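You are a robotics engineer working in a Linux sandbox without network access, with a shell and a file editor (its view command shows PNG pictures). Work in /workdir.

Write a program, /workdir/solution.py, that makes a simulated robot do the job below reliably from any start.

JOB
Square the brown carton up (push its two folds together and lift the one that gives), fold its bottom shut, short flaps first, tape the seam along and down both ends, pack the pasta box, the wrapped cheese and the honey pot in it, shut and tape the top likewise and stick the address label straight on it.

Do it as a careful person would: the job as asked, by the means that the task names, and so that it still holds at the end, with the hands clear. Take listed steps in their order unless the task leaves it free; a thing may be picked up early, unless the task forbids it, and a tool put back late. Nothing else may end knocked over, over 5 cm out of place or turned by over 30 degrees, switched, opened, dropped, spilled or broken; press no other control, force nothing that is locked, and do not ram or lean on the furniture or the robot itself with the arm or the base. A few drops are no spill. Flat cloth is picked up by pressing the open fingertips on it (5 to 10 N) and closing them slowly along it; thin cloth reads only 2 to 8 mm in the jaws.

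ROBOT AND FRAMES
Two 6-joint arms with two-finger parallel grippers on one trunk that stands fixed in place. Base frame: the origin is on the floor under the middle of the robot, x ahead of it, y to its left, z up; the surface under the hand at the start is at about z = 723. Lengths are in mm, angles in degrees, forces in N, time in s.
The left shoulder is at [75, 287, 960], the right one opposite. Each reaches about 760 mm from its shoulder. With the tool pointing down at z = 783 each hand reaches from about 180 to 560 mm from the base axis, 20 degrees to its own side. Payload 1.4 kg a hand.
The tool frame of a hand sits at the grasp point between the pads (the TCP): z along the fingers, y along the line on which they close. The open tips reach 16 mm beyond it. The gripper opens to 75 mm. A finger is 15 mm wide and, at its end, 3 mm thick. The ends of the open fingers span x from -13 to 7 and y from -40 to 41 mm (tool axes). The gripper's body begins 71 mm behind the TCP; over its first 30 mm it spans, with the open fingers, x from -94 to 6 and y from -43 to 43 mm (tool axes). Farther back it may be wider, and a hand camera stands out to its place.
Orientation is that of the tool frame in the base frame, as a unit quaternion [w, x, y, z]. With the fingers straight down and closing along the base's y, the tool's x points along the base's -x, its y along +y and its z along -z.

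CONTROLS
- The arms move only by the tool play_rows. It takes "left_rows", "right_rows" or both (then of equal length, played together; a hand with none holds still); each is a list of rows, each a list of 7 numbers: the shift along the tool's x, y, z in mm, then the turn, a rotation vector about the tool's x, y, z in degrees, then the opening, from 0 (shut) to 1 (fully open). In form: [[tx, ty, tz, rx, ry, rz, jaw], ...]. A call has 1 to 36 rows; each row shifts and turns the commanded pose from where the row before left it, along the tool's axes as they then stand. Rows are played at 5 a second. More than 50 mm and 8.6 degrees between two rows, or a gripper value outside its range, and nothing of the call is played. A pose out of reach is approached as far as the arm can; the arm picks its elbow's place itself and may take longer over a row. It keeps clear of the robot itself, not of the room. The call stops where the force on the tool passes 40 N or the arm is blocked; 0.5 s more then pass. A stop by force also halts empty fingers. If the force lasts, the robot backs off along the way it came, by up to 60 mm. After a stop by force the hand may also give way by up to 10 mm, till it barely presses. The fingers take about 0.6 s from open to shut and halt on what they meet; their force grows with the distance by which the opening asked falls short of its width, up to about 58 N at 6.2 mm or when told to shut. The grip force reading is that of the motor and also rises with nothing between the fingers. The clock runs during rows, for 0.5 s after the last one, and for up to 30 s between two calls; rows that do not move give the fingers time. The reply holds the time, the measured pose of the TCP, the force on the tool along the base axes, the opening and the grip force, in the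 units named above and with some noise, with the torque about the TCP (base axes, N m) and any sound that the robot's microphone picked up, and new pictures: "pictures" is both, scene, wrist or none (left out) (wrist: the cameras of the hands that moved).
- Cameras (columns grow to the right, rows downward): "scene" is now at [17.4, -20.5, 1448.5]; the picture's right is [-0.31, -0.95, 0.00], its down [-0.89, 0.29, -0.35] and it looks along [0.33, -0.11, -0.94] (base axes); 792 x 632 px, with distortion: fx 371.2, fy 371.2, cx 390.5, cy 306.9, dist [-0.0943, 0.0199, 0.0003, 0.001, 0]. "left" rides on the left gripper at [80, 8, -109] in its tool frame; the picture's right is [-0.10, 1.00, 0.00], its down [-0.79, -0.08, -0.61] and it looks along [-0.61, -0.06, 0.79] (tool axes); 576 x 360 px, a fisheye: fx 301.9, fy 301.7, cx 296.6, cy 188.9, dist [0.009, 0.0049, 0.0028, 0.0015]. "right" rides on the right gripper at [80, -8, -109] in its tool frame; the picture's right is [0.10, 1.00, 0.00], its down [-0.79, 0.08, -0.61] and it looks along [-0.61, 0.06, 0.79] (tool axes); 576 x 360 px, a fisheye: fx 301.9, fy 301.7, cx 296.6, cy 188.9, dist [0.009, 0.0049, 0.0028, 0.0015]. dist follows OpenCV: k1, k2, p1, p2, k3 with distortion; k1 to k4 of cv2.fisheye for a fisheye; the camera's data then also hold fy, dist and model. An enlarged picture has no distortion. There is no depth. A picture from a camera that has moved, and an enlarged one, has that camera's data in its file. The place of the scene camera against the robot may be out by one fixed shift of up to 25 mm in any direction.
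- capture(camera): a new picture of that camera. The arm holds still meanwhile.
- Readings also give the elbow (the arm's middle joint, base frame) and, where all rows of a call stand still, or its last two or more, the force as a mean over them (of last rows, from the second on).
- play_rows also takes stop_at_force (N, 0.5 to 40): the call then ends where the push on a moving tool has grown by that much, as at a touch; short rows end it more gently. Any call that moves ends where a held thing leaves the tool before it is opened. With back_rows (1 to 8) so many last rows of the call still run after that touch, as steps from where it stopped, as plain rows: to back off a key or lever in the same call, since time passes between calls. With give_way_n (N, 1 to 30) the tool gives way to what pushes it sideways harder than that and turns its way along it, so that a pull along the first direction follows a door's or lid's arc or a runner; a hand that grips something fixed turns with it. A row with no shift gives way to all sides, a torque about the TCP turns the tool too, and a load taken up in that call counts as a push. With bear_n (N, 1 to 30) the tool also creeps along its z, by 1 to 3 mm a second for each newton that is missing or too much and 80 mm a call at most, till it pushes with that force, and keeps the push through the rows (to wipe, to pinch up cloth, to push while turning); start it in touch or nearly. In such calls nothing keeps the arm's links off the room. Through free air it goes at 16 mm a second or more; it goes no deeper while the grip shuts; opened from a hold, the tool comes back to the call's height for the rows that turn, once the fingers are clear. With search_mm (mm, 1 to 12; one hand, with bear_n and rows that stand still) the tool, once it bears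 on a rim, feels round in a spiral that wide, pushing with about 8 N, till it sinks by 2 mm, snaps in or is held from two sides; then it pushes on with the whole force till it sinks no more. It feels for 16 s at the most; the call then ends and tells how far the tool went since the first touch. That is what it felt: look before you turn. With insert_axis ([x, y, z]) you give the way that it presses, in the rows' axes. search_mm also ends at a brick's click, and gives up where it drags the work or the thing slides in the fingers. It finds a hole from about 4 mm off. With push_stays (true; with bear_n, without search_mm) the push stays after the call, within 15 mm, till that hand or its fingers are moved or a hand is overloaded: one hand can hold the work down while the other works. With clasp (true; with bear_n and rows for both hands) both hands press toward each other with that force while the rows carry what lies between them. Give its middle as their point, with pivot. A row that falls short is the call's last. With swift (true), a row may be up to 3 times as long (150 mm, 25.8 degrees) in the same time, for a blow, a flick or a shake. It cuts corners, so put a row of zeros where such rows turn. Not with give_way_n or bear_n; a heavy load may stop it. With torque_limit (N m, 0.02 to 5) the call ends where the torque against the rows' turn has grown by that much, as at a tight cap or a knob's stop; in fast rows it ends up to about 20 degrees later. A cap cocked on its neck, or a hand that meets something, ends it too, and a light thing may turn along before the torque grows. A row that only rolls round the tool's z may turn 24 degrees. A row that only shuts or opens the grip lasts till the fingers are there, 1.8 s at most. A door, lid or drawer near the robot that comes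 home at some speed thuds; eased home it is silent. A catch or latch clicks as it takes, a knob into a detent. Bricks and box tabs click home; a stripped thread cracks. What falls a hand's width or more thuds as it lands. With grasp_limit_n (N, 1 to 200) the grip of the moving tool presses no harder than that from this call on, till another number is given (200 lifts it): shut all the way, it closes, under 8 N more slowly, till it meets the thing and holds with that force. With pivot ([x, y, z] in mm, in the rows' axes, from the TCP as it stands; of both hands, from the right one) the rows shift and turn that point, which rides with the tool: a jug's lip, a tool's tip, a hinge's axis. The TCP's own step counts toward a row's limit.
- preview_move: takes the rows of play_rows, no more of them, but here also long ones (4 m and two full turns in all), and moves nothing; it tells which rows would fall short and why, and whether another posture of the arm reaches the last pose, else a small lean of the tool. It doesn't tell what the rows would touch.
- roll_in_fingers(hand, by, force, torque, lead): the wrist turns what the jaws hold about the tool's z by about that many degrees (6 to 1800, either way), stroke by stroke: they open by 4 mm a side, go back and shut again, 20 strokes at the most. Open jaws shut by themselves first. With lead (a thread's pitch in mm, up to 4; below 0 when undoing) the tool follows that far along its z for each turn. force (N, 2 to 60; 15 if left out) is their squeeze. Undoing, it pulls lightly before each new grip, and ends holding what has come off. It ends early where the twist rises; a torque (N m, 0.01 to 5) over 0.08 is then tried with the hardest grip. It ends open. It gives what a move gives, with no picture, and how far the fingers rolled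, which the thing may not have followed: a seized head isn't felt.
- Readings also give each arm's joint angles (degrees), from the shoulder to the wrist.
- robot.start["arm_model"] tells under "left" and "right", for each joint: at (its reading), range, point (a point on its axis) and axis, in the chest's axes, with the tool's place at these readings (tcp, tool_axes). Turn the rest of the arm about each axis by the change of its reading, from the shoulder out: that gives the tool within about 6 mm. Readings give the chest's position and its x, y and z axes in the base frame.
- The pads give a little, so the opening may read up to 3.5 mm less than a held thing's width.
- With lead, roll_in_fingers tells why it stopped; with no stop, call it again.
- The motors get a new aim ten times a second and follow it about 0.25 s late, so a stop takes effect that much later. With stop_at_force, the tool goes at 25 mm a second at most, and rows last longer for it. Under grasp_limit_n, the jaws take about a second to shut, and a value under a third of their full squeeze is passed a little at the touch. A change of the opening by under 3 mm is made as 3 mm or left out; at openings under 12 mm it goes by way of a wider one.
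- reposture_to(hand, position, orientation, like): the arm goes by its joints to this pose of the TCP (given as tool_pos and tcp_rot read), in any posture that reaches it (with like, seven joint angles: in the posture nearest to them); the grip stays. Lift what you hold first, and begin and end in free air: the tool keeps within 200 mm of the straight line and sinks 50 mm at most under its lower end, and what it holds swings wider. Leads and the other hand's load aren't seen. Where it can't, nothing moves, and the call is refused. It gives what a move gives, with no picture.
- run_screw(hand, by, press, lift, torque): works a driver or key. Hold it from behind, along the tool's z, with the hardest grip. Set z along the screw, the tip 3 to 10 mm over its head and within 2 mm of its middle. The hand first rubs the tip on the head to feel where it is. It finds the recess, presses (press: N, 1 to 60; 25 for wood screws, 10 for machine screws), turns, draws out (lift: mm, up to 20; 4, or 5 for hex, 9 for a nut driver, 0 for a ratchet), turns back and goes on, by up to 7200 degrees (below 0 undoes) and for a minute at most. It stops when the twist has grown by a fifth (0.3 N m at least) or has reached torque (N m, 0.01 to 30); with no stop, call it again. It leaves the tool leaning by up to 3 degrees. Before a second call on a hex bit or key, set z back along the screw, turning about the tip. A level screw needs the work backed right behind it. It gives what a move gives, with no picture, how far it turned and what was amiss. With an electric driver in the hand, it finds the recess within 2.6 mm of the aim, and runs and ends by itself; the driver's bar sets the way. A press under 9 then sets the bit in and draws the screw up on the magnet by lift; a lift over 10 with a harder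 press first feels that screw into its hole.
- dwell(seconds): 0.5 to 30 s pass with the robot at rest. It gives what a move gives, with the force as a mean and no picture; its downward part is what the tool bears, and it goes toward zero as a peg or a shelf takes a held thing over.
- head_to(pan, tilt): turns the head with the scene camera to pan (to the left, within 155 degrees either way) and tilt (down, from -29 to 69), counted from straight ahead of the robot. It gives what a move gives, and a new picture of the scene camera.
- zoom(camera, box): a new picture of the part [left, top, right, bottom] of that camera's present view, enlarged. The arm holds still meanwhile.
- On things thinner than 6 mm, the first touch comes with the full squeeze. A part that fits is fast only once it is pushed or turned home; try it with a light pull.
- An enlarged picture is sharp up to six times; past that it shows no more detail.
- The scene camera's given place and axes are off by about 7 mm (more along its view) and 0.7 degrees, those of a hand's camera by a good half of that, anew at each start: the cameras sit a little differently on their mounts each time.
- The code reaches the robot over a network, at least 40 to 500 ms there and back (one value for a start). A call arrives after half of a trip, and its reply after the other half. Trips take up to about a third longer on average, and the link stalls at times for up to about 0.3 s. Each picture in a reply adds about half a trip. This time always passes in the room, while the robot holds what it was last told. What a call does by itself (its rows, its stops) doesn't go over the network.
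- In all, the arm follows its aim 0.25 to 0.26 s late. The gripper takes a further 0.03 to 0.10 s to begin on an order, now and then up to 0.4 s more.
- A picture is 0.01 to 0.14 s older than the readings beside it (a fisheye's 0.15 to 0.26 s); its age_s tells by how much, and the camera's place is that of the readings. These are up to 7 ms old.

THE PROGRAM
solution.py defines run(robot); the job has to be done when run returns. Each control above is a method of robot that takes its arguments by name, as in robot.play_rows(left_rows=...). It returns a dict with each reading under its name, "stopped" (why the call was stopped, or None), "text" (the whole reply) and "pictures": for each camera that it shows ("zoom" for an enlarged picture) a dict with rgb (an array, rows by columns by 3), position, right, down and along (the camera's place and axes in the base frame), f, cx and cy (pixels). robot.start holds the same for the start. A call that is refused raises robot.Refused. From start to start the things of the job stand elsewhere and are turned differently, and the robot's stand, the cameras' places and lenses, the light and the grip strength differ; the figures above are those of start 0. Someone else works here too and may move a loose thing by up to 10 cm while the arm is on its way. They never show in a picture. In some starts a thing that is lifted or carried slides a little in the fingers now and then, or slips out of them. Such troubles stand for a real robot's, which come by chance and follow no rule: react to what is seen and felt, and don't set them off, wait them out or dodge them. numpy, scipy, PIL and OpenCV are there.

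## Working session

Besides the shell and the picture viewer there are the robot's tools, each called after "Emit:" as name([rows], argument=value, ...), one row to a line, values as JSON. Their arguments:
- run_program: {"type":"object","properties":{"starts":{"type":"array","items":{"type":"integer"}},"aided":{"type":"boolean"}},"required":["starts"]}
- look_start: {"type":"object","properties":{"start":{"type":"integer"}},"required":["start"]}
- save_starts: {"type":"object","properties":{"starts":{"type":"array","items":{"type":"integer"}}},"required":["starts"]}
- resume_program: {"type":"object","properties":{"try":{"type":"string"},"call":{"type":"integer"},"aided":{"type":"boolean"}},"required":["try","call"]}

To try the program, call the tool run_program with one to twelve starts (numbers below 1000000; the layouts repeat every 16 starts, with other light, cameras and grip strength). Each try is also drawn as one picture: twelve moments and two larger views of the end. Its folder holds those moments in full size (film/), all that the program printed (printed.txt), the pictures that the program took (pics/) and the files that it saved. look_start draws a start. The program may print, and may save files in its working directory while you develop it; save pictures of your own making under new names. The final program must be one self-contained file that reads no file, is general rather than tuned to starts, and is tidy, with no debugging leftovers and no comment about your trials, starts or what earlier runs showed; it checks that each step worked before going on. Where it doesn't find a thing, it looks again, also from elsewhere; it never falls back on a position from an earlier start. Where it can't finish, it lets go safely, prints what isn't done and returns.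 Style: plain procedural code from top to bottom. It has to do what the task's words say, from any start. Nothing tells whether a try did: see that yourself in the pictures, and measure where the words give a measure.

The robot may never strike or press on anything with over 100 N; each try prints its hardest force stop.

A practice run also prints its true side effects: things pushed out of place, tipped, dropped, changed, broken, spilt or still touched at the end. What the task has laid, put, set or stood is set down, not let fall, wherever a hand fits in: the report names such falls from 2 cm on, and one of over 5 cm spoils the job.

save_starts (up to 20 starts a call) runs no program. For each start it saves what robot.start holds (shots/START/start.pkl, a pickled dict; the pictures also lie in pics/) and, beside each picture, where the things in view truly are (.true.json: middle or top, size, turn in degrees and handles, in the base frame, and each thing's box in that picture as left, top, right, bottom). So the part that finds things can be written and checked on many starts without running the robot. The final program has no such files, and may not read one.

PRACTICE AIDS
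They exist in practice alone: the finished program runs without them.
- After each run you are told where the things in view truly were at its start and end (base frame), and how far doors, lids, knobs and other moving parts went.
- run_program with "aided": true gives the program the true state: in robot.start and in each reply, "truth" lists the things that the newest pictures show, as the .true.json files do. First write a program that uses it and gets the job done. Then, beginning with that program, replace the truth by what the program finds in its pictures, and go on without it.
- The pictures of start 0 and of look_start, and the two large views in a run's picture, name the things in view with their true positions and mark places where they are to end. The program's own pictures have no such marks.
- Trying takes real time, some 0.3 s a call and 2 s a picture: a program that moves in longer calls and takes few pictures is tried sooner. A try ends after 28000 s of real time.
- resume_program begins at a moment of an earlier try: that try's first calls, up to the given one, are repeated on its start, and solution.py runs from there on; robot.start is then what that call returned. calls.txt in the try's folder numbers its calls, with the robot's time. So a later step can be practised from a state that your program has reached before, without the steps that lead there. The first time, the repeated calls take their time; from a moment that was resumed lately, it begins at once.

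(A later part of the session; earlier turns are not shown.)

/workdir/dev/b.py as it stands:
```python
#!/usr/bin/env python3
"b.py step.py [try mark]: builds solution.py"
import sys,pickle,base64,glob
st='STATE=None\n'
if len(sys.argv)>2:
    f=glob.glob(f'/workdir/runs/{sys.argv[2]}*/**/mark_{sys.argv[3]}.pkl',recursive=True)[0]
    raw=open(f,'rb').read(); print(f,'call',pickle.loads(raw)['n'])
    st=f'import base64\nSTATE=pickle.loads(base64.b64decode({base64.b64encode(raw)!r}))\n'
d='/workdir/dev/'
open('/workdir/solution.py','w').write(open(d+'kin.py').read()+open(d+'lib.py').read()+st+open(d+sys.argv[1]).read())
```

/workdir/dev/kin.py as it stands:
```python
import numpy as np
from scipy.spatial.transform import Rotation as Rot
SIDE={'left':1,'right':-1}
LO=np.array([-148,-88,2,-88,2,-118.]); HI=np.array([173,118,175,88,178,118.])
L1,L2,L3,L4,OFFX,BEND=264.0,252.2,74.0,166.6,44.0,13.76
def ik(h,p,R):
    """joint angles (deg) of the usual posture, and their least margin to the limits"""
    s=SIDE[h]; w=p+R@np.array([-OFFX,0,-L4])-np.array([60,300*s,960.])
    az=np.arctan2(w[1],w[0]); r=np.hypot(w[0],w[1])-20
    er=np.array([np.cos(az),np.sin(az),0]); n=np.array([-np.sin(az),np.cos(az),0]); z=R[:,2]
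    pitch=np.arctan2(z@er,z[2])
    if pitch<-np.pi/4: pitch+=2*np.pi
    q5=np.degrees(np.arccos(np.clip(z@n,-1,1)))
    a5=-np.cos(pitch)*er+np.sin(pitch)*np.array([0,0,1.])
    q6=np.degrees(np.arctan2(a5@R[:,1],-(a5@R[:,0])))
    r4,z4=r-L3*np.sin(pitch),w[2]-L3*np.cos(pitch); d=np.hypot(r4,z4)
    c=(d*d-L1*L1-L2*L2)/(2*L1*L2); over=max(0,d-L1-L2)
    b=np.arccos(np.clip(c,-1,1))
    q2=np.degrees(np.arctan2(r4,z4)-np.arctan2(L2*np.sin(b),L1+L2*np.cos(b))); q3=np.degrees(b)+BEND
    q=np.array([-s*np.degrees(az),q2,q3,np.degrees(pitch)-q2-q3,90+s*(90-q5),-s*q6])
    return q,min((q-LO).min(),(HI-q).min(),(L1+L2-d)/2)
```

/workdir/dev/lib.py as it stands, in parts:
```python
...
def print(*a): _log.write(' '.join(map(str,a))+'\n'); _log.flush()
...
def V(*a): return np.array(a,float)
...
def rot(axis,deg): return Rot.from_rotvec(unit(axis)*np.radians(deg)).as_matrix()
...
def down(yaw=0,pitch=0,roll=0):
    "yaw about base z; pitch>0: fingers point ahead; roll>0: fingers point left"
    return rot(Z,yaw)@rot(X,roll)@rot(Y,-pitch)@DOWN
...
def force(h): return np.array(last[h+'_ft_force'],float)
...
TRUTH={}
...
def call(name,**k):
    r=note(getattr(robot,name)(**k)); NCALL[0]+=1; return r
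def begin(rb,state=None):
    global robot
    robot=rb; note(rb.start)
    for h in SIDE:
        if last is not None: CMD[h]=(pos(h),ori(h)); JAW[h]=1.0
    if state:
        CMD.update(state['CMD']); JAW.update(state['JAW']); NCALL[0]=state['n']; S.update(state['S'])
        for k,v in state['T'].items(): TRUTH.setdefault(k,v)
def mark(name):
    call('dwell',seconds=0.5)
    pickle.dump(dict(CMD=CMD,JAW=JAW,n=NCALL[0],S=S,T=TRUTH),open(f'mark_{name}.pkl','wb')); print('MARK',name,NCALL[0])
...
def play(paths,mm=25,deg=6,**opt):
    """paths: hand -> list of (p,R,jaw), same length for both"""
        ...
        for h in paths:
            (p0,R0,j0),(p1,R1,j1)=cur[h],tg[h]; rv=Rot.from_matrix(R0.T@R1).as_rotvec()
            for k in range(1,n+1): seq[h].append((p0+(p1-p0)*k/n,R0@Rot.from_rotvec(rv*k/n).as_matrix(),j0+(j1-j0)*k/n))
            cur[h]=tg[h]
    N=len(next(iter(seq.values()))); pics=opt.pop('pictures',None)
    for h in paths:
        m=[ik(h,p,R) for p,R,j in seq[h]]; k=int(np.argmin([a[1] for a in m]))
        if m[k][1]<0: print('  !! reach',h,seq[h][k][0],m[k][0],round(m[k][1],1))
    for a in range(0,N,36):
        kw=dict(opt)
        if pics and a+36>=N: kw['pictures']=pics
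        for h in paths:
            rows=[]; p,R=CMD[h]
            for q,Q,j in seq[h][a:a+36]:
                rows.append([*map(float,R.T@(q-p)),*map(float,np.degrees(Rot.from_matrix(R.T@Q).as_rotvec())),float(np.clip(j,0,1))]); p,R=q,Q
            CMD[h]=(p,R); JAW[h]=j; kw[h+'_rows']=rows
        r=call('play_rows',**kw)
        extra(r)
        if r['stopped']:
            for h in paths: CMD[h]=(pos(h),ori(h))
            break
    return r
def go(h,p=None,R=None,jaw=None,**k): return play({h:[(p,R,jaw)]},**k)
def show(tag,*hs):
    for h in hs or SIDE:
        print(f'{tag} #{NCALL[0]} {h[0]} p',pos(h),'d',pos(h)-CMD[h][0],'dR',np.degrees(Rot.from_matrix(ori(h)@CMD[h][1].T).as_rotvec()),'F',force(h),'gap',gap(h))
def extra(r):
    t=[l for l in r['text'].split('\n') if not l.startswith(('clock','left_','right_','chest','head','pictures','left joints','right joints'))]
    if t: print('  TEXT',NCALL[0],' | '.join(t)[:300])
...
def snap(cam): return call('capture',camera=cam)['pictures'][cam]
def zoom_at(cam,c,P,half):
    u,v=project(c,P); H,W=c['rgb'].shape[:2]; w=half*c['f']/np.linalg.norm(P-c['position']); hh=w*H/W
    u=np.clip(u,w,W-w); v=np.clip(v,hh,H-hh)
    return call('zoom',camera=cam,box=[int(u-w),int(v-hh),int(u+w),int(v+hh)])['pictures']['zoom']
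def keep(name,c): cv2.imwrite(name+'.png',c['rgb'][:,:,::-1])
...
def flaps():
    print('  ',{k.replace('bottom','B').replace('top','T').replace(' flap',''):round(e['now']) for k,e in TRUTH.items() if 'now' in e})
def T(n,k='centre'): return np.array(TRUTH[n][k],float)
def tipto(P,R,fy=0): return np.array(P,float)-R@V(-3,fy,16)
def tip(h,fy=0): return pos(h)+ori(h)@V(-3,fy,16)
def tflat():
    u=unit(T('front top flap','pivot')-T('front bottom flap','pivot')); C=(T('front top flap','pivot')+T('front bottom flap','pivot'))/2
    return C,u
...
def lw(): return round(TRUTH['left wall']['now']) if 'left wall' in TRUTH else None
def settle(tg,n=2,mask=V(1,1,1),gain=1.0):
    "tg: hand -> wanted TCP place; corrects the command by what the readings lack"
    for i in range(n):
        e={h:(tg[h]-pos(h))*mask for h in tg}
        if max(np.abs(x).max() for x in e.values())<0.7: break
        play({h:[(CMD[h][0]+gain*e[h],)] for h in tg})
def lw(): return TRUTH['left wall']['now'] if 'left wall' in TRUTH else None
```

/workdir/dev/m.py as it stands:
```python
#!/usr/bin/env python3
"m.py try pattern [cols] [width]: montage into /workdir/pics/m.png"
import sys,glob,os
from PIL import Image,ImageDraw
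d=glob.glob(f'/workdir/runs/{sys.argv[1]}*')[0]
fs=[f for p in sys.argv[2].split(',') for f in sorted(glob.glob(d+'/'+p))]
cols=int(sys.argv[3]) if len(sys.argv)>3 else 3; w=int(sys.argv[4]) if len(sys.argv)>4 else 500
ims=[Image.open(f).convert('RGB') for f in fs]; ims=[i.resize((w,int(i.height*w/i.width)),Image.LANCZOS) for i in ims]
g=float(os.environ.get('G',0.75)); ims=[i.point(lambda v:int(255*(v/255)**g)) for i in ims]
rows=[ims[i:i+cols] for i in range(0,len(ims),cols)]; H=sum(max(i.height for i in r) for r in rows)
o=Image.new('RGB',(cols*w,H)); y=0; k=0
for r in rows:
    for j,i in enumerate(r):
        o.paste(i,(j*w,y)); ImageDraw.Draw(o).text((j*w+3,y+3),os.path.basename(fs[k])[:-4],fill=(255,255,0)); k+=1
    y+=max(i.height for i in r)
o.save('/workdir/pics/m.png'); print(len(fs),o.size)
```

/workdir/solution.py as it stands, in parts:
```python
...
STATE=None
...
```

Emit:
run_program(starts=[10], aided=true)

```text
start 10: the program ran to its end; ended at 62 s after 55 calls; force stops 2, the hardest at 40 N; side effects: none; picture: runs/011_start10/film.png
truly, at the start (base frame, mm): pasta box middle [517.0, 396.0, 750.0], turned 133.0 degrees; brown carton inside top [407.0, 114.0, 806.0], turned -91.0 degrees; wrapped cheese middle [321.0, 364.0, 740.0], turned 144.0 degrees; honey pot middle [398.0, -456.0, 751.0], turned 46.0 degrees; address label middle [665.0, 279.0, 795.0], turned -112.0 degrees; brown carton back bottom flap middle [356.0, -45.0, 734.0], turned to 0.0 degrees (shut 90.0, open 0.0); brown carton front bottom flap middle [360.0, 115.0, 725.0], turned to 0.0 degrees (shut 90.0, open 0.0); brown carton back wall middle [448.0, -47.0, 734.0], turned to 178.0 degrees (shut 90.0, open 0.0); brown carton left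 bottom flap middle [365.0, 155.0, 731.0], turned to 0.0 degrees (shut 90.0, open 0.0); brown carton left wall middle [452.0, 153.0, 731.0], turned to 2.0 degrees (shut 90.0, open 0.0); brown carton back top flap middle [539.0, -50.0, 734.0], turned to 0.0 degrees (shut 90.0, open 0.0); brown carton front top flap middle [543.0, 110.0, 725.0], turned to 0.0 degrees (shut 90.0, open 0.0); brown carton left top flap middle [540.0, 150.0, 731.0], turned to 0.0 degrees (shut 90.0, open 0.0); red tape gun middle [443.0, -330.0, 749.0], turned 4.0 degrees
truly, at the end (base frame, mm): brown carton middle [459.0, 111.0, 725.0], turned -94.0 degrees; pasta box middle [517.0, 396.0, 750.0], turned 133.0 degrees; brown carton inside top [415.0, 114.0, 806.0], turned -94.0 degrees; wrapped cheese middle [321.0, 364.0, 740.0], turned 144.0 degrees; honey pot middle [398.0, -456.0, 751.0], turned 46.0 degrees; address label middle [665.0, 279.0, 795.0], turned -112.0 degrees; brown carton left wall middle [462.0, 151.0, 731.0], turned to 2.0 degrees (shut 90.0, open 0.0); brown carton right wall middle [446.0, -89.0, 728.0], turned to 2.0 degrees (shut 90.0, open 0.0); brown carton left bottom flap middle [374.0, 157.0, 731.0], turned to -0.0 degrees (shut 90.0, open 0.0); red tape gun middle [443.0, -330.0, 749.0], turned 4.0 degrees; brown carton right bottom flap middle [359.0, -83.0, 728.0], turned to 0.2 degrees (shut 90.0, open 0.0); brown carton left top flap middle [549.0, 146.0, 731.0], turned to 0.0 degrees (shut 90.0, open 0.0); brown carton back wall middle [449.0, -49.0, 734.0], turned to 178.0 degrees (shut 90.0, open 0.0); brown carton back bottom flap middle [358.0, -43.0, 734.0], turned to 0.0 degrees (shut 90.0, open 0.0); brown carton back top flap middle [540.0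, -54.0, 734.0], turned to 0.1 degrees (shut 90.0, open 0.0); brown carton front bottom flap middle [368.0, 117.0, 725.0], turned to 0.3 degrees (shut 90.0, open 0.0)
truly, parts that move: brown carton back bottom flap turns from 90 (shut) to 0 (open) degrees: 0 at the start, 0 to 0 on the way, 0 at the end; brown carton front bottom flap turns from 90 (shut) to 0 (open) degrees: 0 at the start, 0 to 0.3 on the way, 0.3 at the end; brown carton back wall turns from 90 (shut) to 0 (open) degrees: 178 at the start, 178 to 178 on the way, 178 at the end; brown carton left bottom flap turns from 90 (shut) to 0 (open) degrees: 0 at the start, 0 to 0.1 on the way, -0 at the end; brown carton left wall turns from 90 (shut) to 0 (open) degrees: 2 at the start, 2 to 2 on the way, 2 at the end; brown carton back top flap turns from 90 (shut) to 0 (open) degrees: 0 at the start, 0 to 0.1 on the way, 0.1 at the end; brown carton front top flap turns from 90 (shut) to 0 (open) degrees: 0 at the start, 0 to 0.2 on the way, 0.2 at the end; brown carton left top flap turns from 90 (shut) to 0 (open) degrees: 0 at the start, 0 to 0 on the way, 0 at the end
```

```bash
cd /workdir; cat runs/011*/log.txt; dev/m.py 011 '[abc]*.png' 2 600
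```

```text
trial 0 touch 0.44820806553138937 -3.7346698212177216 [-4.   3.4 15.3] [-5.7 -2.9 11.3]
[454.8 243.5 726. ] [ 443.1 -176.3  721.8]
0 tips [452.9 231.5 722.1] [ 442.4 -162.7  720.4] F [4.4 4.  0.2] [-3.9 -5.2  6. ] ang 2.0 [451.5 112.5 725. ] 734.0
1 tips [452.  230.4 721.5] [ 442.  -160.7  720.5] F [ 5.6 10.3  6.1] [  0.6 -11.4   8.8] ang 2.0 [451.5 112.5 725. ] 734.0
2 tips [451.2 228.8 720.7] [ 441.8 -158.9  720. ] F [ 4.9 16.7 13. ] [  2.2 -18.6  17.1] ang 2.0 [451.5 112.5 725. ] 734.0
3 tips [450.6 227.4 719.7] [ 441.6 -157.3  719.4] F [ 1.5 21.  19.8] [  3.7 -24.1  22.7] ang 2.0 [451.5 112.5 725. ] 734.0
  TEXT 12 stops so far: 1, the hardest at 40 N | stopped in row 3 (right hand): the force on the tool passed its limit at 40 N (the readings are from after the stop); the commanded pose is now the measured one
4 tips [451.4 235.3 720.2] [ 443.1 -159.5  721.4] F [-1.2  3.7  5.9] [-1.4 -5.2  7.1] ang 2.0 [451.5 116.  725. ] 734.0
  TEXT 15 stops so far: 1, the hardest at 40 N
  TEXT 16 stops so far: 1, the hardest at 40 N
  TEXT 17 stops so far: 1, the hardest at 40 N
trial 1 touch 0.2571306148968233 -3.8391924422855936 [-3.2  6.9 19.8] [-3.4 -6.3 15.9]
  TEXT 18 stops so far: 1, the hardest at 40 N
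  TEXT 19 stops so far: 1, the hardest at 40 N
[452.  240.1 726.2] [ 444.7 -168.9  728.8]
  TEXT 20 stops so far: 1, the hardest at 40 N
0 tips [449.9 233.  725. ] [ 442.1 -161.7  728.3] F [ 7.4  7.  -0.5] [ 0.7 -5.  -0.3] ang 2.0 [451.5 115.  725. ] 734.0
  TEXT 21 stops so far: 1, the hardest at 40 N
1 tips [450.  231.7 722. ] [ 441.8 -160.3  726. ] F [ 4.9 12.   1.1] [-0.9 -9.9  3.8] ang 2.0 [452.  114.5 725. ] 734.0
  TEXT 22 stops so far: 1, the hardest at 40 N
2 tips [449.4 230.4 721.5] [ 441.4 -157.7  726.1] F [ 5.9 17.4  6.2] [  0.9 -17.1  10.2] ang 2.0 [452.  114.5 725. ] 734.0
  TEXT 23 stops so far: 1, the hardest at 40 N
3 tips [448.7 229.1 720.7] [ 441.3 -156.3  725.2] F [-0.8 22.1 13. ] [ -2.6 -21.   14.4] ang 2.0 [452.  114.5 725. ] 734.0
  TEXT 24 stops so far: 1, the hardest at 40 N
4 tips [448.4 228.2 720.1] [ 441.3 -154.9  723. ] F [-0.5 26.  17. ] [  0.6 -25.4  15.5] ang 2.0 [452.  114.5 725. ] 734.0
  TEXT 25 stops so far: 1, the hardest at 40 N
5 tips [447.8 227.2 720.1] [ 441.  -153.3  722.4] F [ 3.9 29.7 18.8] [  0.2 -29.5  22.6] ang 2.0 [452.  114.5 725. ] 734.0
  TEXT 28 stops so far: 1, the hardest at 40 N
  TEXT 29 stops so far: 1, the hardest at 40 N
  TEXT 30 stops so far: 1, the hardest at 40 N
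trial 2 touch 0.4896547244291014 -2.7454942042003267 [-3.5  8.  20.1] [-3.1 -2.2 17.6]
  TEXT 31 stops so far: 1, the hardest at 40 N
  TEXT 32 stops so far: 1, the hardest at 40 N
[458.8 238.1 725.8] [ 447.  -170.3  724.3]
  TEXT 33 stops so far: 1, the hardest at 40 N
0 tips [456.3 230.7 723.6] [ 448.2 -164.5  727.9] F [ 7.   6.2 -0.8] [-7.7 -6.5  3. ] ang 2.0 [457. 112. 725.] 736.0
  TEXT 34 stops so far: 1, the hardest at 40 N
1 tips [456.5 228.3 722.4] [ 447.5 -164.1  727. ] F [ 2.5 10.3  2.5] [-7.3 -9.3  2.7] ang 2.0 [457.5 111.  725. ] 735.0
  TEXT 35 stops so far: 1, the hardest at 40 N
2 tips [455.7 227.1 722.1] [ 446.6 -163.   728.1] F [ 6.2 15.3  6.2] [ -7.3 -14.8   2.6] ang 2.0 [457.5 111.  725. ] 735.0
  TEXT 36 stops so far: 1, the hardest at 40 N
3 tips [455.2 225.7 721.6] [ 444.9 -162.1  727.9] F [ 1.9 20.8 11. ] [ -7.5 -17.9   3.4] ang 2.0 [456.5 110.5 725. ] 735.0
  TEXT 37 stops so far: 1, the hardest at 40 N
4 tips [454.8 224.  721. ] [ 442.8 -161.3  728. ] F [-1.8 24.8 16.6] [ -7.1 -22.1   3.5] ang 2.0 [456.  110.5 725. ] 735.0
  TEXT 38 stops so far: 1, the hardest at 40 N
5 tips [454.3 223.1 720.6] [ 441.1 -160.3  730.6] F [-0.4 28.7 17.6] [ -6.6 -26.1   3.2] ang 2.0 [455.5 110.  726. ] 737.0
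  TEXT 41 stops so far: 1, the hardest at 40 N
  TEXT 42 stops so far: 1, the hardest at 40 N
  TEXT 43 stops so far: 1, the hardest at 40 N
trial 3 touch 0.8521893027925671 -3.3014764961235414 [-3.8  6.1 16.9] [-3.7 -3.  12. ]
  TEXT 44 stops so far: 1, the hardest at 40 N
  TEXT 45 stops so far: 1, the hardest at 40 N
  TEXT 46 stops so far: 1, the hardest at 40 N
[464.6 233.9 728. ] [ 440.2 -173.2  727.5]
  TEXT 47 stops so far: 1, the hardest at 40 N
0 tips [461.4 227.9 727.2] [ 438.4 -165.9  725.2] F [6.7 7.7 2.4] [ 4.7 -6.3  0.1] ang 2.0 [458.5 110.  725. ] 734.0
  TEXT 48 stops so far: 1, the hardest at 40 N
1 tips [460.8 226.2 726.5] [ 438.5 -163.9  722.2] F [ 3.3 14.4  6.9] [  0.3 -11.3   3.7] ang 2.0 [458.5 110.  725. ] 734.0
  TEXT 49 stops so far: 1, the hardest at 40 N
2 tips [460.1 224.9 726.2] [ 438.1 -161.5  721.6] F [ 5.6 17.4 10. ] [  0.1 -18.8   9.7] ang 2.0 [458.5 109.5 725. ] 734.0
  TEXT 50 stops so far: 1, the hardest at 40 N
3 tips [459.5 224.1 725.4] [ 438.1 -160.5  721. ] F [ 3.8 22.8 15.6] [ -3.1 -23.2  16. ] ang 2.0 [458.5 109.5 725. ] 734.0
  TEXT 51 stops so far: 1, the hardest at 40 N
4 tips [458.5 223.1 724.8] [ 438.1 -158.7  720.7] F [ 4.5 26.3 19.5] [  1.2 -26.8  18.5] ang 2.0 [458.5 109.5 725. ] 734.0
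  TEXT 52 stops so far: 2, the hardest at 40 N | stopped in row 3 (right hand): the force on the tool passed its limit at 40 N (the readings are from after the stop); the commanded pose is now the measured one
5 tips [460.  229.  725.5] [ 438.7 -164.   721.6] F [0.5 5.8 6.5] [ 2.1 -6.3  6.2] ang 2.0 [458.5 109.5 725. ] 734.0
  TEXT 55 stops so far: 2, the hardest at 40 N
4 (1200, 956)
```

```bash
cd /workdir/dev; python3 - <<'E'
s=open('lib.py').read()
s=s.replace("('clock','left_',","('clock','stops so','left_',")
open('lib.py','w').write(s)
E
cat > t6.py <<'E'
def run(rb):
    begin(rb,STATE)
    C,u=tflat(); v=np.cross(Z,u); C[2]=723; yaw=np.degrees(np.arctan2(u[1],u[0]))
    R=down(yaw,68)
    play({'left':[(C+v*135-u*30+Z*160,R),(C+v*135-u*30+Z*62,R)],'right':[(C-v*295-u*30+Z*160,R),(C-v*295-u*30+Z*62,R)]}); show('a'); go('left')
    for h,a in (('left',120),('right',-280)):
        c=snap(h); print(c['position']); keep('a'+h,c); keep('b'+h,zoom_at(h,c,C+v*a-u*40+Z*6,28))
    go('right',C-v*80-u*30+Z*62); go('right'); c=snap('right'); keep('c0',zoom_at('right',c,C-v*80-u*130+Z*6,70))
    go('right',C-v*50-u*130+Z*70,down(yaw,0)); go('right'); c=snap('right'); keep('c1',zoom_at('right',c,C-v*40-u*110+Z*6,50))
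E
./b.py t6.py
```

```text
(no output)
```

Emit:
run_program(starts=[10], aided=true)

```text
start 10: the program crashed; ended at 8 s after 10 calls; force stops 0; side effects: none; picture: runs/012_start10/film.png
truly, at the start (base frame, mm): pasta box middle [517.0, 396.0, 750.0], turned 133.0 degrees; brown carton inside top [407.0, 114.0, 806.0], turned -91.0 degrees; wrapped cheese middle [321.0, 364.0, 740.0], turned 144.0 degrees; honey pot middle [398.0, -456.0, 751.0], turned 46.0 degrees; address label middle [665.0, 279.0, 795.0], turned -112.0 degrees; brown carton back bottom flap middle [356.0, -45.0, 734.0], turned to 0.0 degrees (shut 90.0, open 0.0); brown carton front bottom flap middle [360.0, 115.0, 725.0], turned to 0.0 degrees (shut 90.0, open 0.0); brown carton back wall middle [448.0, -47.0, 734.0], turned to 178.0 degrees (shut 90.0, open 0.0); brown carton left bottom flap middle [365.0, 155.0, 731.0], turned to 0.0 degrees (shut 90.0, open 0.0); brown carton left wall middle [452.0, 153.0, 731.0], turned to 2.0 degrees (shut 90.0, open 0.0); brown carton back top flap middle [539.0, -50.0, 734.0], turned to 0.0 degrees (shut 90.0, open 0.0); brown carton front top flap middle [543.0, 110.0, 725.0], turned to 0.0 degrees (shut 90.0, open 0.0); brown carton left top flap middle [540.0, 150.0, 731.0], turned to 0.0 degrees (shut 90.0, open 0.0); red tape gun middle [443.0, -330.0, 749.0], turned 4.0 degrees
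truly, at the end (base frame, mm): brown carton middle [451.0, 112.0, 725.0], turned -91.0 degrees; pasta box middle [517.0, 396.0, 750.0], turned 133.0 degrees; brown carton inside top [407.0, 114.0, 806.0], turned -91.0 degrees; wrapped cheese middle [321.0, 364.0, 740.0], turned 144.0 degrees; honey pot middle [398.0, -456.0, 751.0], turned 46.0 degrees; address label middle [665.0, 279.0, 795.0], turned -112.0 degrees; brown carton back wall middle [448.0, -47.0, 734.0], turned to 178.0 degrees (shut 90.0, open 0.0); brown carton back bottom flap middle [356.0, -45.0, 734.0], turned to 0.0 degrees (shut 90.0, open 0.0); brown carton left wall middle [452.0, 153.0, 731.0], turned to 2.0 degrees (shut 90.0, open 0.0); brown carton right wall middle [447.0, -88.0, 728.0], turned to 2.0 degrees (shut 90.0, open 0.0); brown carton front bottom flap middle [360.0, 115.0, 725.0], turned to 0.0 degrees (shut 90.0, open 0.0); brown carton left bottom flap middle [365.0, 155.0, 731.0], turned to 0.0 degrees (shut 90.0, open 0.0); brown carton back top flap middle [539.0, -50.0, 734.0], turned to 0.0 degrees (shut 90.0, open 0.0); brown carton right bottom flap middle [359.0, -85.0, 728.0], turned to -0.0 degrees (shut 90.0, open 0.0); brown carton front top flap middle [543.0, 110.0, 725.0], turned to 0.0 degrees (shut 90.0, open 0.0); brown carton right top flap middle [534.0, -90.0, 728.0], turned to -0.0 degrees (shut 90.0, open 0.0)
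truly, parts that move: brown carton back bottom flap turns from 90 (shut) to 0 (open) degrees: 0 at the start, 0 to 0 on the way, 0 at the end; brown carton front bottom flap turns from 90 (shut) to 0 (open) degrees: 0 at the start, 0 to 0 on the way, 0 at the end; brown carton back wall turns from 90 (shut) to 0 (open) degrees: 178 at the start, 178 to 178 on the way, 178 at the end; brown carton left bottom flap turns from 90 (shut) to 0 (open) degrees: 0 at the start, 0 to 0 on the way, 0 at the end; brown carton left wall turns from 90 (shut) to 0 (open) degrees: 2 at the start, 2 to 2 on the way, 2 at the end; brown carton back top flap turns from 90 (shut) to 0 (open) degrees: 0 at the start, 0 to 0 on the way, 0 at the end; brown carton front top flap turns from 90 (shut) to 0 (open) degrees: 0 at the start, 0 to 0 on the way, 0 at the end; brown carton left top flap turns from 90 (shut) to 0 (open) degrees: 0 at the start, 0 to 0 on the way, 0 at the end
Traceback (most recent call last):
  File "solution.py", line 147, in run
    go('right',C-v*80-u*30+Z*62); go('right'); c=snap('right'); keep('c0',zoom_at('right',c,C-v*80-u*130+Z*6,70))
                                                                          ~~~~~~~^^^^^^^^^^^^^^^^^^^^^^^^^^^^^^^
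  File "solution.py", line 113, in zoom_at
    return call('zoom',camera=cam,box=[int(u-w),int(v-hh),int(u+w),int(v+hh)])['pictures']['zoom']
           ~~~~^^^^^^^^^^^^^^^^^^^^^^^^^^^^^^^^^^^^^^^^^^^^^^^^^^^^^^^^^^^^^^^
  File "solution.py", line 49, in call
    r=note(getattr(robot,name)(**k)); NCALL[0]+=1; return r
           ~~~~~~~~~~~~~~~~~~~^^^^^
Refused: -429 is not a number from 0 to 576
```

```bash
cd /workdir; cat runs/012*/log.txt; G=0.55 dev/m.py 012 '[abc]*.png' 2 700
```

```text
a #1 l p [418.4 250.4 779.3] d [-7.1  2.1 -5.7] dR [-0.1  2.4  0.2] F [-0.8 -1.3  3.3] gap 75.1
a #1 r p [ 409.  -184.7  780.3] d [-3.8 -3.2 -4.7] dR [-0.7  1.8 -0.5] F [-1.3  0.6  4.2] gap 75.1
[289.1 260.8 753.3]
[ 280.8 -186.2  753. ]
4 (1400, 1137)
```

View /workdir/pics/m.png

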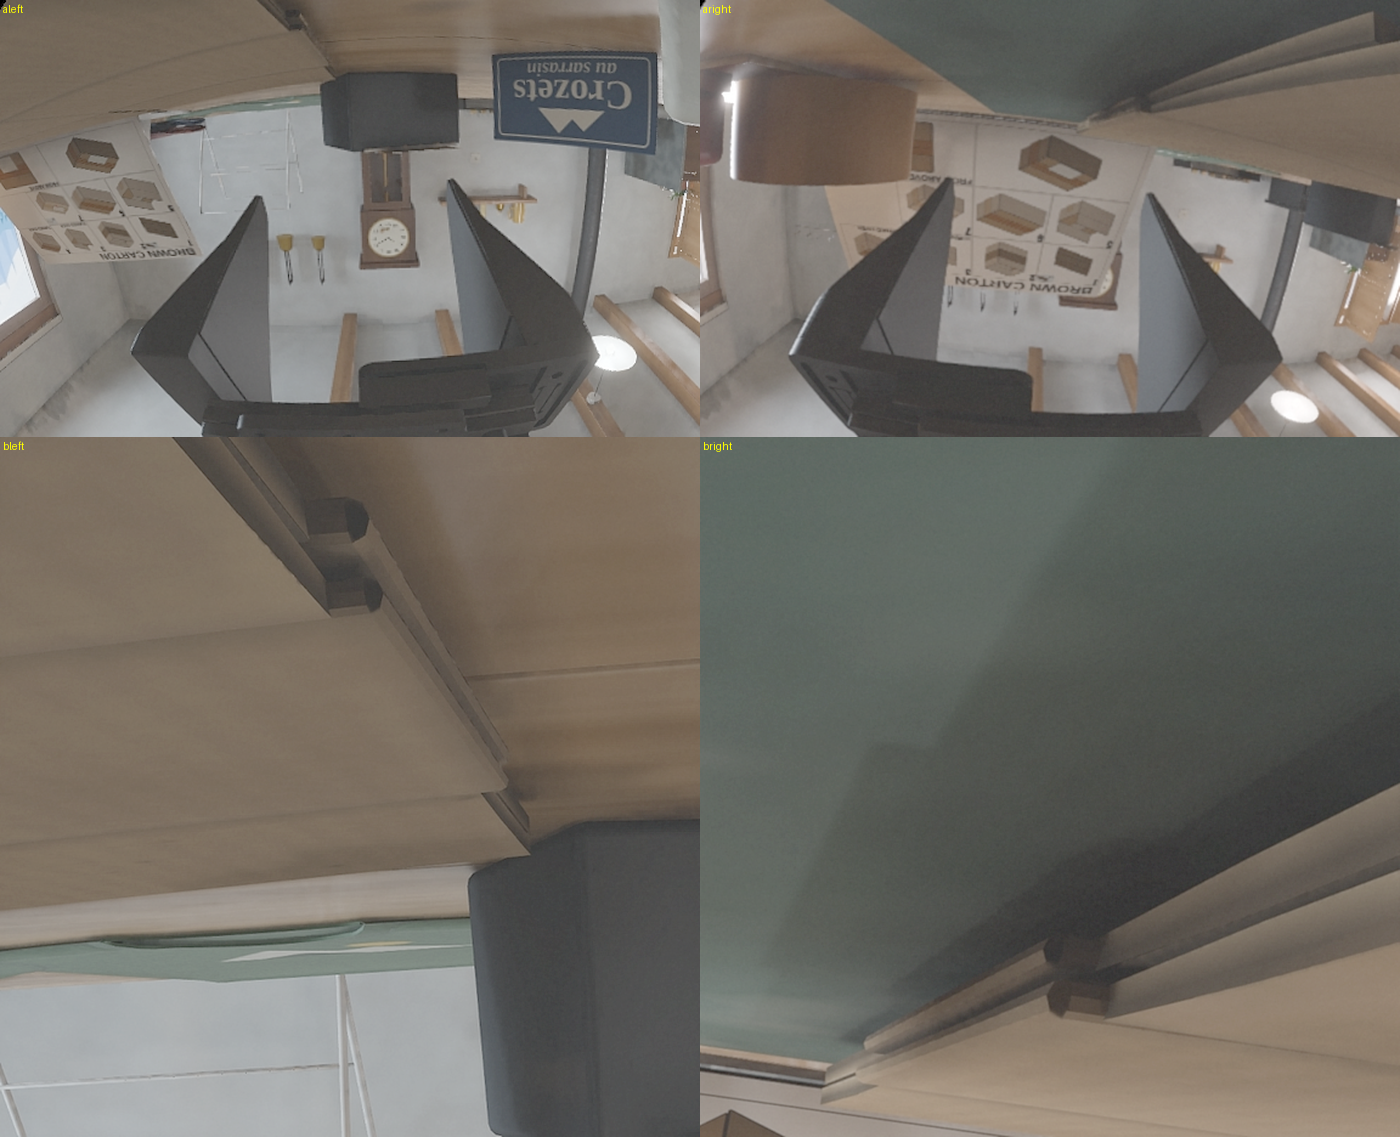

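```bash
cd /workdir/dev; python3 - <<'E'
s=open('lib.py').read()
s=s.replace("w=half*c['f']/np.linalg.norm(P-c['position']); hh=w*H/W","w=min(half*c['f']/np.linalg.norm(P-c['position']),W/2-1); hh=w*H/W")
open('lib.py','w').write(s)
E
cat > t7.py <<'E'
def run(rb):
    begin(rb,STATE)
    C,u=tflat(); v=np.cross(Z,u); C[2]=723; yaw=np.degrees(np.arctan2(u[1],u[0]))
    call('head_to',pan=5,tilt=60)
    RL=down(yaw,20); R=down(yaw,55)@rot(Z,90); print(ik('right',C-u*140-v*40,R),ik('right',C-u*140-v*40,R@rot(Z,180)))
    if ik('right',C-u*140-v*40,R)[1]<0: R=R@rot(Z,180)
    up=R[:,1]*np.sign(R[2,1])
    def P(a,z,j=0): return (tipto(C+u*a-v*40+Z*z,R)+up*j*37.5,R,j)
    def L(z): return (tipto(C+u*146+v*0+Z*z,RL),RL,0)
    play({'left':[L(120),L(20)],'right':[P(-145,150),P(-145,20)]})
    play({'left':[L(-8)],'right':[P(-145,-8)]},mm=8); z0=tip('right')[2]-723; print('touch',z0); show('t')
    go('right',*P(-145,z0+10)); settle({'right':P(-145,z0+6.5)[0]},3,Z); print(tip('right'))
    for i in range(5):
        go('right',CMD['right'][0]+u*8,mm=4); print(tip('right'),force('right'),lw(),tflat()[0]); flaps()
    keep('a0',zoom_at('scene',snap('scene'),C-v*80,280))
    p0=CMD['right'][0]
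    for j in (0.2,0.4,0.6,0.8):
        go('right',p0+up*j*37.5,jaw=j,mm=3); print(j,tip('right'),force('right'),lw(),last['right_finger_force']); flaps()
    keep('a1',zoom_at('scene',snap('scene'),C-v*80,280))
    go('right',p0,jaw=0,mm=5); flaps()
    go('right',p0-u*40+Z*10); flaps(); call('dwell',seconds=5); flaps()
    keep('a2',zoom_at('scene',snap('scene'),C-v*80,280))
    mark('pried')
E
./b.py t7.py
```

```text
(no output)
```

Emit:
run_program(starts=[10], aided=true)

```text
start 10: the program ran to its end; ended at 30 s after 26 calls; force stops 0; side effects: none; picture: runs/013_start10/film.png
truly, at the start (base frame, mm): pasta box middle [517.0, 396.0, 750.0], turned 133.0 degrees; brown carton inside top [407.0, 114.0, 806.0], turned -91.0 degrees; wrapped cheese middle [321.0, 364.0, 740.0], turned 144.0 degrees; honey pot middle [398.0, -456.0, 751.0], turned 46.0 degrees; address label middle [665.0, 279.0, 795.0], turned -112.0 degrees; brown carton back bottom flap middle [356.0, -45.0, 734.0], turned to 0.0 degrees (shut 90.0, open 0.0); brown carton front bottom flap middle [360.0, 115.0, 725.0], turned to 0.0 degrees (shut 90.0, open 0.0); brown carton back wall middle [448.0, -47.0, 734.0], turned to 178.0 degrees (shut 90.0, open 0.0); brown carton left bottom flap middle [365.0, 155.0, 731.0], turned to 0.0 degrees (shut 90.0, open 0.0); brown carton left wall middle [452.0, 153.0, 731.0], turned to 2.0 degrees (shut 90.0, open 0.0); brown carton back top flap middle [539.0, -50.0, 734.0], turned to 0.0 degrees (shut 90.0, open 0.0); brown carton front top flap middle [543.0, 110.0, 725.0], turned to 0.0 degrees (shut 90.0, open 0.0); brown carton left top flap middle [540.0, 150.0, 731.0], turned to 0.0 degrees (shut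 90.0, open 0.0); red tape gun middle [443.0, -330.0, 749.0], turned 4.0 degrees
truly, at the end (base frame, mm): brown carton middle [451.0, 112.0, 725.0], turned -91.0 degrees; pasta box middle [517.0, 396.0, 750.0], turned 133.0 degrees; brown carton inside top [407.0, 114.0, 806.0], turned -91.0 degrees; wrapped cheese middle [321.0, 364.0, 740.0], turned 144.0 degrees; honey pot middle [398.0, -456.0, 751.0], turned 46.0 degrees; address label middle [665.0, 279.0, 795.0], turned -112.0 degrees; brown carton front top flap middle [543.0, 110.0, 725.0], turned to 0.0 degrees (shut 90.0, open 0.0); brown carton left top flap middle [540.0, 150.0, 731.0], turned to 0.0 degrees (shut 90.0, open 0.0); brown carton left wall middle [452.0, 153.0, 731.0], turned to 2.0 degrees (shut 90.0, open 0.0); brown carton back top flap middle [539.0, -50.0, 734.0], turned to 0.0 degrees (shut 90.0, open 0.0); label feeder middle [689.0, 269.0, 757.0], turned -112.0 degrees; brown carton front bottom flap middle [360.0, 115.0, 725.0], turned to 0.0 degrees (shut 90.0, open 0.0); brown carton back wall middle [448.0, -47.0, 734.0], turned to 178.0 degrees (shut 90.0, open 0.0); brown carton left bottom flap middle [365.0, 155.0, 731.0], turned to 0.0 degrees (shut 90.0, open 0.0); brown carton back bottom flap middle [356.0, -45.0, 734.0], turned to 0.0 degrees (shut 90.0, open 0.0); carton leaflet middle [788.0, -275.0, 853.0], turned -95.0 degrees
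truly, parts that move: brown carton back bottom flap turns from 90 (shut) to 0 (open) degrees: 0 at the start, 0 to 0 on the way, 0 at the end; brown carton front bottom flap turns from 90 (shut) to 0 (open) degrees: 0 at the start, 0 to 0 on the way, 0 at the end; brown carton back wall turns from 90 (shut) to 0 (open) degrees: 178 at the start, 178 to 178 on the way, 178 at the end; brown carton left bottom flap turns from 90 (shut) to 0 (open) degrees: 0 at the start, 0 to 0 on the way, 0 at the end; brown carton left wall turns from 90 (shut) to 0 (open) degrees: 2 at the start, 2 to 2 on the way, 2 at the end; brown carton back top flap turns from 90 (shut) to 0 (open) degrees: 0 at the start, 0 to 0 on the way, 0 at the end; brown carton front top flap turns from 90 (shut) to 0 (open) degrees: 0 at the start, 0 to 0 on the way, 0 at the end; brown carton left top flap turns from 90 (shut) to 0 (open) degrees: 0 at the start, 0 to 0 on the way, 0 at the end
```

```bash
cd /workdir; cat runs/013*/log.txt; G=0.7 dev/m.py 013 '[abc]*.png' 3 500
```

```text
(array([ 71.5,  52.7, 118.5, -13.6, 141.6, 152.2]), np.float64(-34.2444048453751)) (array([ 74.8,  62.5,  91.1,   7.9, 142.8, -22.7]), np.float64(35.19584571109837))
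  !! reach left [589.1 108.4 857. ] [20.4 74.6 13.8 72.6 96.3 17.7] -3.2
  TEXT 2 left hand out of reach, approached as far as the arm can: row 17 (row 17: the arm can't take that pose from this posture; short by 10.0 mm and 0.0 degrees)
touch 123.48556941170352
t #3 l p [580.6 113.  838.1] d [ -8.5   4.6 109.1] dR [-0.2  0.3 -0.5] F [-11.6   4.5  -0.1] gap 0.0
t #3 r p [290.6  73.2 855.8] d [ -1.6  -1.  131.6] dR [ 0.2  0.6 -0.4] F [-0.7 -0.3  3.3] gap 0.0
  TEXT 4 the right forearm leant on something, up to 4 N
  TEXT 5 right hand out of reach, approached as far as the arm can: row 4 (row 4: the arm would meet the other arm; short by 23.0 mm and 0.0 degrees)
  TEXT 6 right hand out of reach, approached as far as the arm can: row 1 (row 1: the arm would meet the other arm; short by 22.0 mm and 0.0 degrees)
  TEXT 7 right hand out of reach, approached as far as the arm can: row 1 (row 1: the arm would meet the other arm; short by 22.0 mm and 0.0 degrees)
[303.7  78.4 921.1]
[307.9  77.2 920.4] [-0.8  1.5  1.8] 2.0 [451.5 112.5 725. ]
   {'back B': 0, 'front B': 0, 'back wall': 178, 'left B': 0, 'left wall': 2, 'back T': 0, 'front T': 0, 'left T': 0}
  TEXT 9 right hand out of reach, approached as far as the arm can: row 1 (row 1: the arm would meet the other arm; short by 3.0 mm and 0.0 degrees)
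[308.   77.4 920.4] [-1.7  1.9  1.5] 2.0 [451.5 112.5 725. ]
   {'back B': 0, 'front B': 0, 'back wall': 178, 'left B': 0, 'left wall': 2, 'back T': 0, 'front T': 0, 'left T': 0}
  TEXT 10 right hand out of reach, approached as far as the arm can: row 1 (row 1: the arm would meet the other arm; short by 4.0 mm and 0.0 degrees)
[308.   77.3 920.3] [-1.4  2.8  0.6] 2.0 [451.5 112.5 725. ]
   {'back B': 0, 'front B': 0, 'back wall': 178, 'left B': 0, 'left wall': 2, 'back T': 0, 'front T': 0, 'left T': 0}
  TEXT 11 right hand out of reach, approached as far as the arm can: row 1 (row 1: the arm would meet the other arm; short by 4.0 mm and 0.0 degrees)
[308.   77.3 920.3] [-0.7  1.7 -0.2] 2.0 [451.5 112.5 725. ]
   {'back B': 0, 'front B': 0, 'back wall': 178, 'left B': 0, 'left wall': 2, 'back T': 0, 'front T': 0, 'left T': 0}
  TEXT 12 right hand out of reach, approached as far as the arm can: row 1 (row 1: the arm would meet the other arm; short by 3.0 mm and 0.0 degrees)
[308.   77.3 920.3] [-1.3  1.7  0.3] 2.0 [451.5 112.5 725. ]
   {'back B': 0, 'front B': 0, 'back wall': 178, 'left B': 0, 'left wall': 2, 'back T': 0, 'front T': 0, 'left T': 0}
0.2 [311.7  76.7 922.4] [-0.7 -2.4 -1.8] 2.0 0.1
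   {'back B': 0, 'front B': 0, 'back wall': 178, 'left B': 0, 'left wall': 2, 'back T': 0, 'front T': 0, 'left T': 0}
0.4 [314.8  75.3 929.4] [-1.6  9.3 -0.5] 2.0 0.0
   {'back B': 0, 'front B': 0, 'back wall': 178, 'left B': 0, 'left wall': 2, 'back T': 0, 'front T': 0, 'left T': 0}
  TEXT 17 the right forearm leant on something, up to 7 N
0.6 [316.   70.7 933. ] [-6.  -9.  -4.2] 2.0 0.1
   {'back B': 0, 'front B': 0, 'back wall': 178, 'left B': 0, 'left wall': 2, 'back T': 0, 'front T': 0, 'left T': 0}
  TEXT 18 the right forearm leant on something, up to 9 N
0.8 [316.2  68.5 935.8] [-6.5  2.2 -3.2] 2.0 0.1
   {'back B': 0, 'front B': 0, 'back wall': 178, 'left B': 0, 'left wall': 2, 'back T': 0, 'front T': 0, 'left T': 0}
  TEXT 21 the right forearm leant on something, up to 9 N
   {'back B': 0, 'front B': 0, 'back wall': 178, 'left B': 0, 'left wall': 2, 'back T': 0, 'front T': 0, 'left T': 0}
   {'back B': 0, 'front B': 0, 'back wall': 178, 'left B': 0, 'left wall': 2, 'back T': 0, 'front T': 0, 'left T': 0}
   {'back B': 0, 'front B': 0, 'back wall': 178, 'left B': 0, 'left wall': 2, 'back T': 0, 'front T': 0, 'left T': 0}
MARK pried 26
3 (1500, 398)
```

View /workdir/pics/m.png

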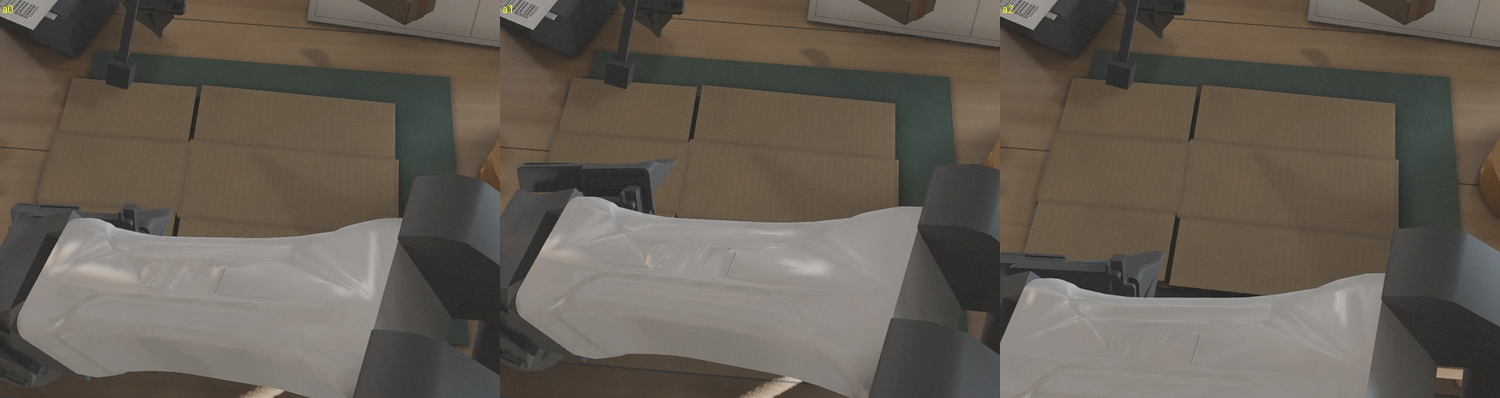

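```bash
cd /workdir/dev; cat >> kin.py <<'E'
def arm_balls(h,p,R,jaw=1.0):
    """spheres (x,y,z,r) covering hand and arm"""
    q,_=ik(h,p,R); s=SIDE[h]; az=np.radians(-s*q[0]); er=np.array([np.cos(az),np.sin(az),0]); up=np.array([0,0,1.])
    d=lambda a:np.sin(np.radians(a))*er+np.cos(np.radians(a))*up
    sh=np.array([60,300*s,960.])+20*er; el=sh+L1*d(q[1]); j4=el+L2*d(q[1]+q[2]-BEND); pitch=q[1]+q[2]+q[3]; w=j4+L3*d(pitch); a5=d(pitch-90)
    kn=el+60*d(q[1]+q[2]-90)
    B=[[*(sh+(el-sh)*t),42] for t in np.linspace(0.3,1,5)]+[[*(kn+(j4-kn)*t),36] for t in np.linspace(0,1,7)]
    B+=[[*j4,45],[*((j4+w)/2+a5*35),38],[*(w+a5*50),38],[*w,36]]
    g=jaw*37.5; H=[(-44,0,-135,31),(85,8*s,-122,19),(45,4*s,-128,7),(10,2*s,-130,7),(-78,0,-110,18)]
    H+=[(x,y,-86,20) for x in(-76,-44,-12) for y in(-25,25)]
    for k in(-1,1):
        H+=[(-1,k*(g+1.5),10,6),(-4,k*(g+3),-4,8),(-4,k*(g+6),-22,10),(-22,k*(g+6),-28,10),(-6,k*(g+10),-44,13),(-36,k*(g+10),-46,13),(-6,k*(g+13),-62,14),(-42,k*(g+13),-64,14),(-80,k*(g+13),-66,14)]
    H=np.array(H,float)
    return np.vstack([B,np.column_stack([p+H[:,:3]@R.T,H[:,3]])])
def ball_gap(A,B): return (np.linalg.norm(A[:,None,:3]-B[None,:,:3],axis=2)-A[:,None,3]-B[None,:,3]).min()
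E
python3 - <<'E'
s=open('lib.py').read()
s=s.replace("""        extra(r)
        if r['stopped']:""","""        extra(r)
        if r['stopped'] or 'out of reach' in r['text']:""")
s=s.replace("""    for a in range(0,N,36):
        kw=dict(opt)""","""    gaps=[ball_gap(*[arm_balls(h,*(seq[h][k] if h in seq else (*CMD[h],JAW[h]))) for h in SIDE]) for k in range(0,N,1)]
    if min(gaps)<5: print('  !! arms',round(min(gaps)),'at row',int(np.argmin(gaps)),'of',N,'call',NCALL[0]+1)
    for a in range(0,N,36):
        kw=dict(opt)""")
s=s.replace("""    print('  ',{k.replace('bottom','B').replace('top','T').replace(' flap',''):round(e['now']) for k,e in TRUTH.items() if 'now' in e})""",
"""    g=lambda k:f"{TRUTH[k]['now']:.0f}" if k in TRUTH else '?'
    print('   wall',lw(),'| B lrfb',*[g(f'{a} bottom flap') for a in('left','right','front','back')],'| T',*[g(f'{a} top flap') for a in('left','right','front','back')])""")
open('lib.py','w').write(s)
E
cat > t7.py <<'E'
def run(rb):
    begin(rb,STATE); h='left'
    C,u=tflat(); v=np.cross(Z,u); C[2]=723; yaw=np.degrees(np.arctan2(u[1],u[0]))
    go('right',V(300,-400,950))
    call('head_to',pan=5,tilt=60)
    R=down(yaw,55)@rot(Z,90)
    if ik(h,C-u*140-v*40,R)[1]<0: R=R@rot(Z,180)
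    up=R[:,1]*np.sign(R[2,1])
    def P(a,z,j=0): return (tipto(C+u*a-v*40+Z*z,R)+up*j*37.5,R,j)
    play({h:[P(-145,150),P(-145,20)]})
    play({h:[P(-145,-8)]},mm=8); z0=tip(h)[2]-723; print('touch',z0); show('t',h)
    go(h,*P(-145,z0+10)); settle({h:P(-145,z0+6.5)[0]},3,Z); print(tip(h))
    for i in range(4):
        go(h,CMD[h][0]+u*8,mm=4); print(tip(h),force(h),lw(),tflat()[0]); flaps()
    keep('a0',zoom_at('scene',snap('scene'),C-v*80,280))
    p0=CMD[h][0]
    for j in (0.2,0.4,0.6,0.8):
        go(h,p0+up*j*37.5,jaw=j,mm=3); print(j,tip(h),force(h),lw(),last[h+'_finger_force']); flaps()
    keep('a1',zoom_at('scene',snap('scene'),C-v*80,280))
    go(h,p0,jaw=0,mm=5); flaps()
    go(h,p0-u*40+Z*10); flaps(); call('dwell',seconds=5); flaps()
    keep('a2',zoom_at('scene',snap('scene'),C-v*80,280))
    mark('pried')
E
./b.py t7.py
```

```text
(no output)
```

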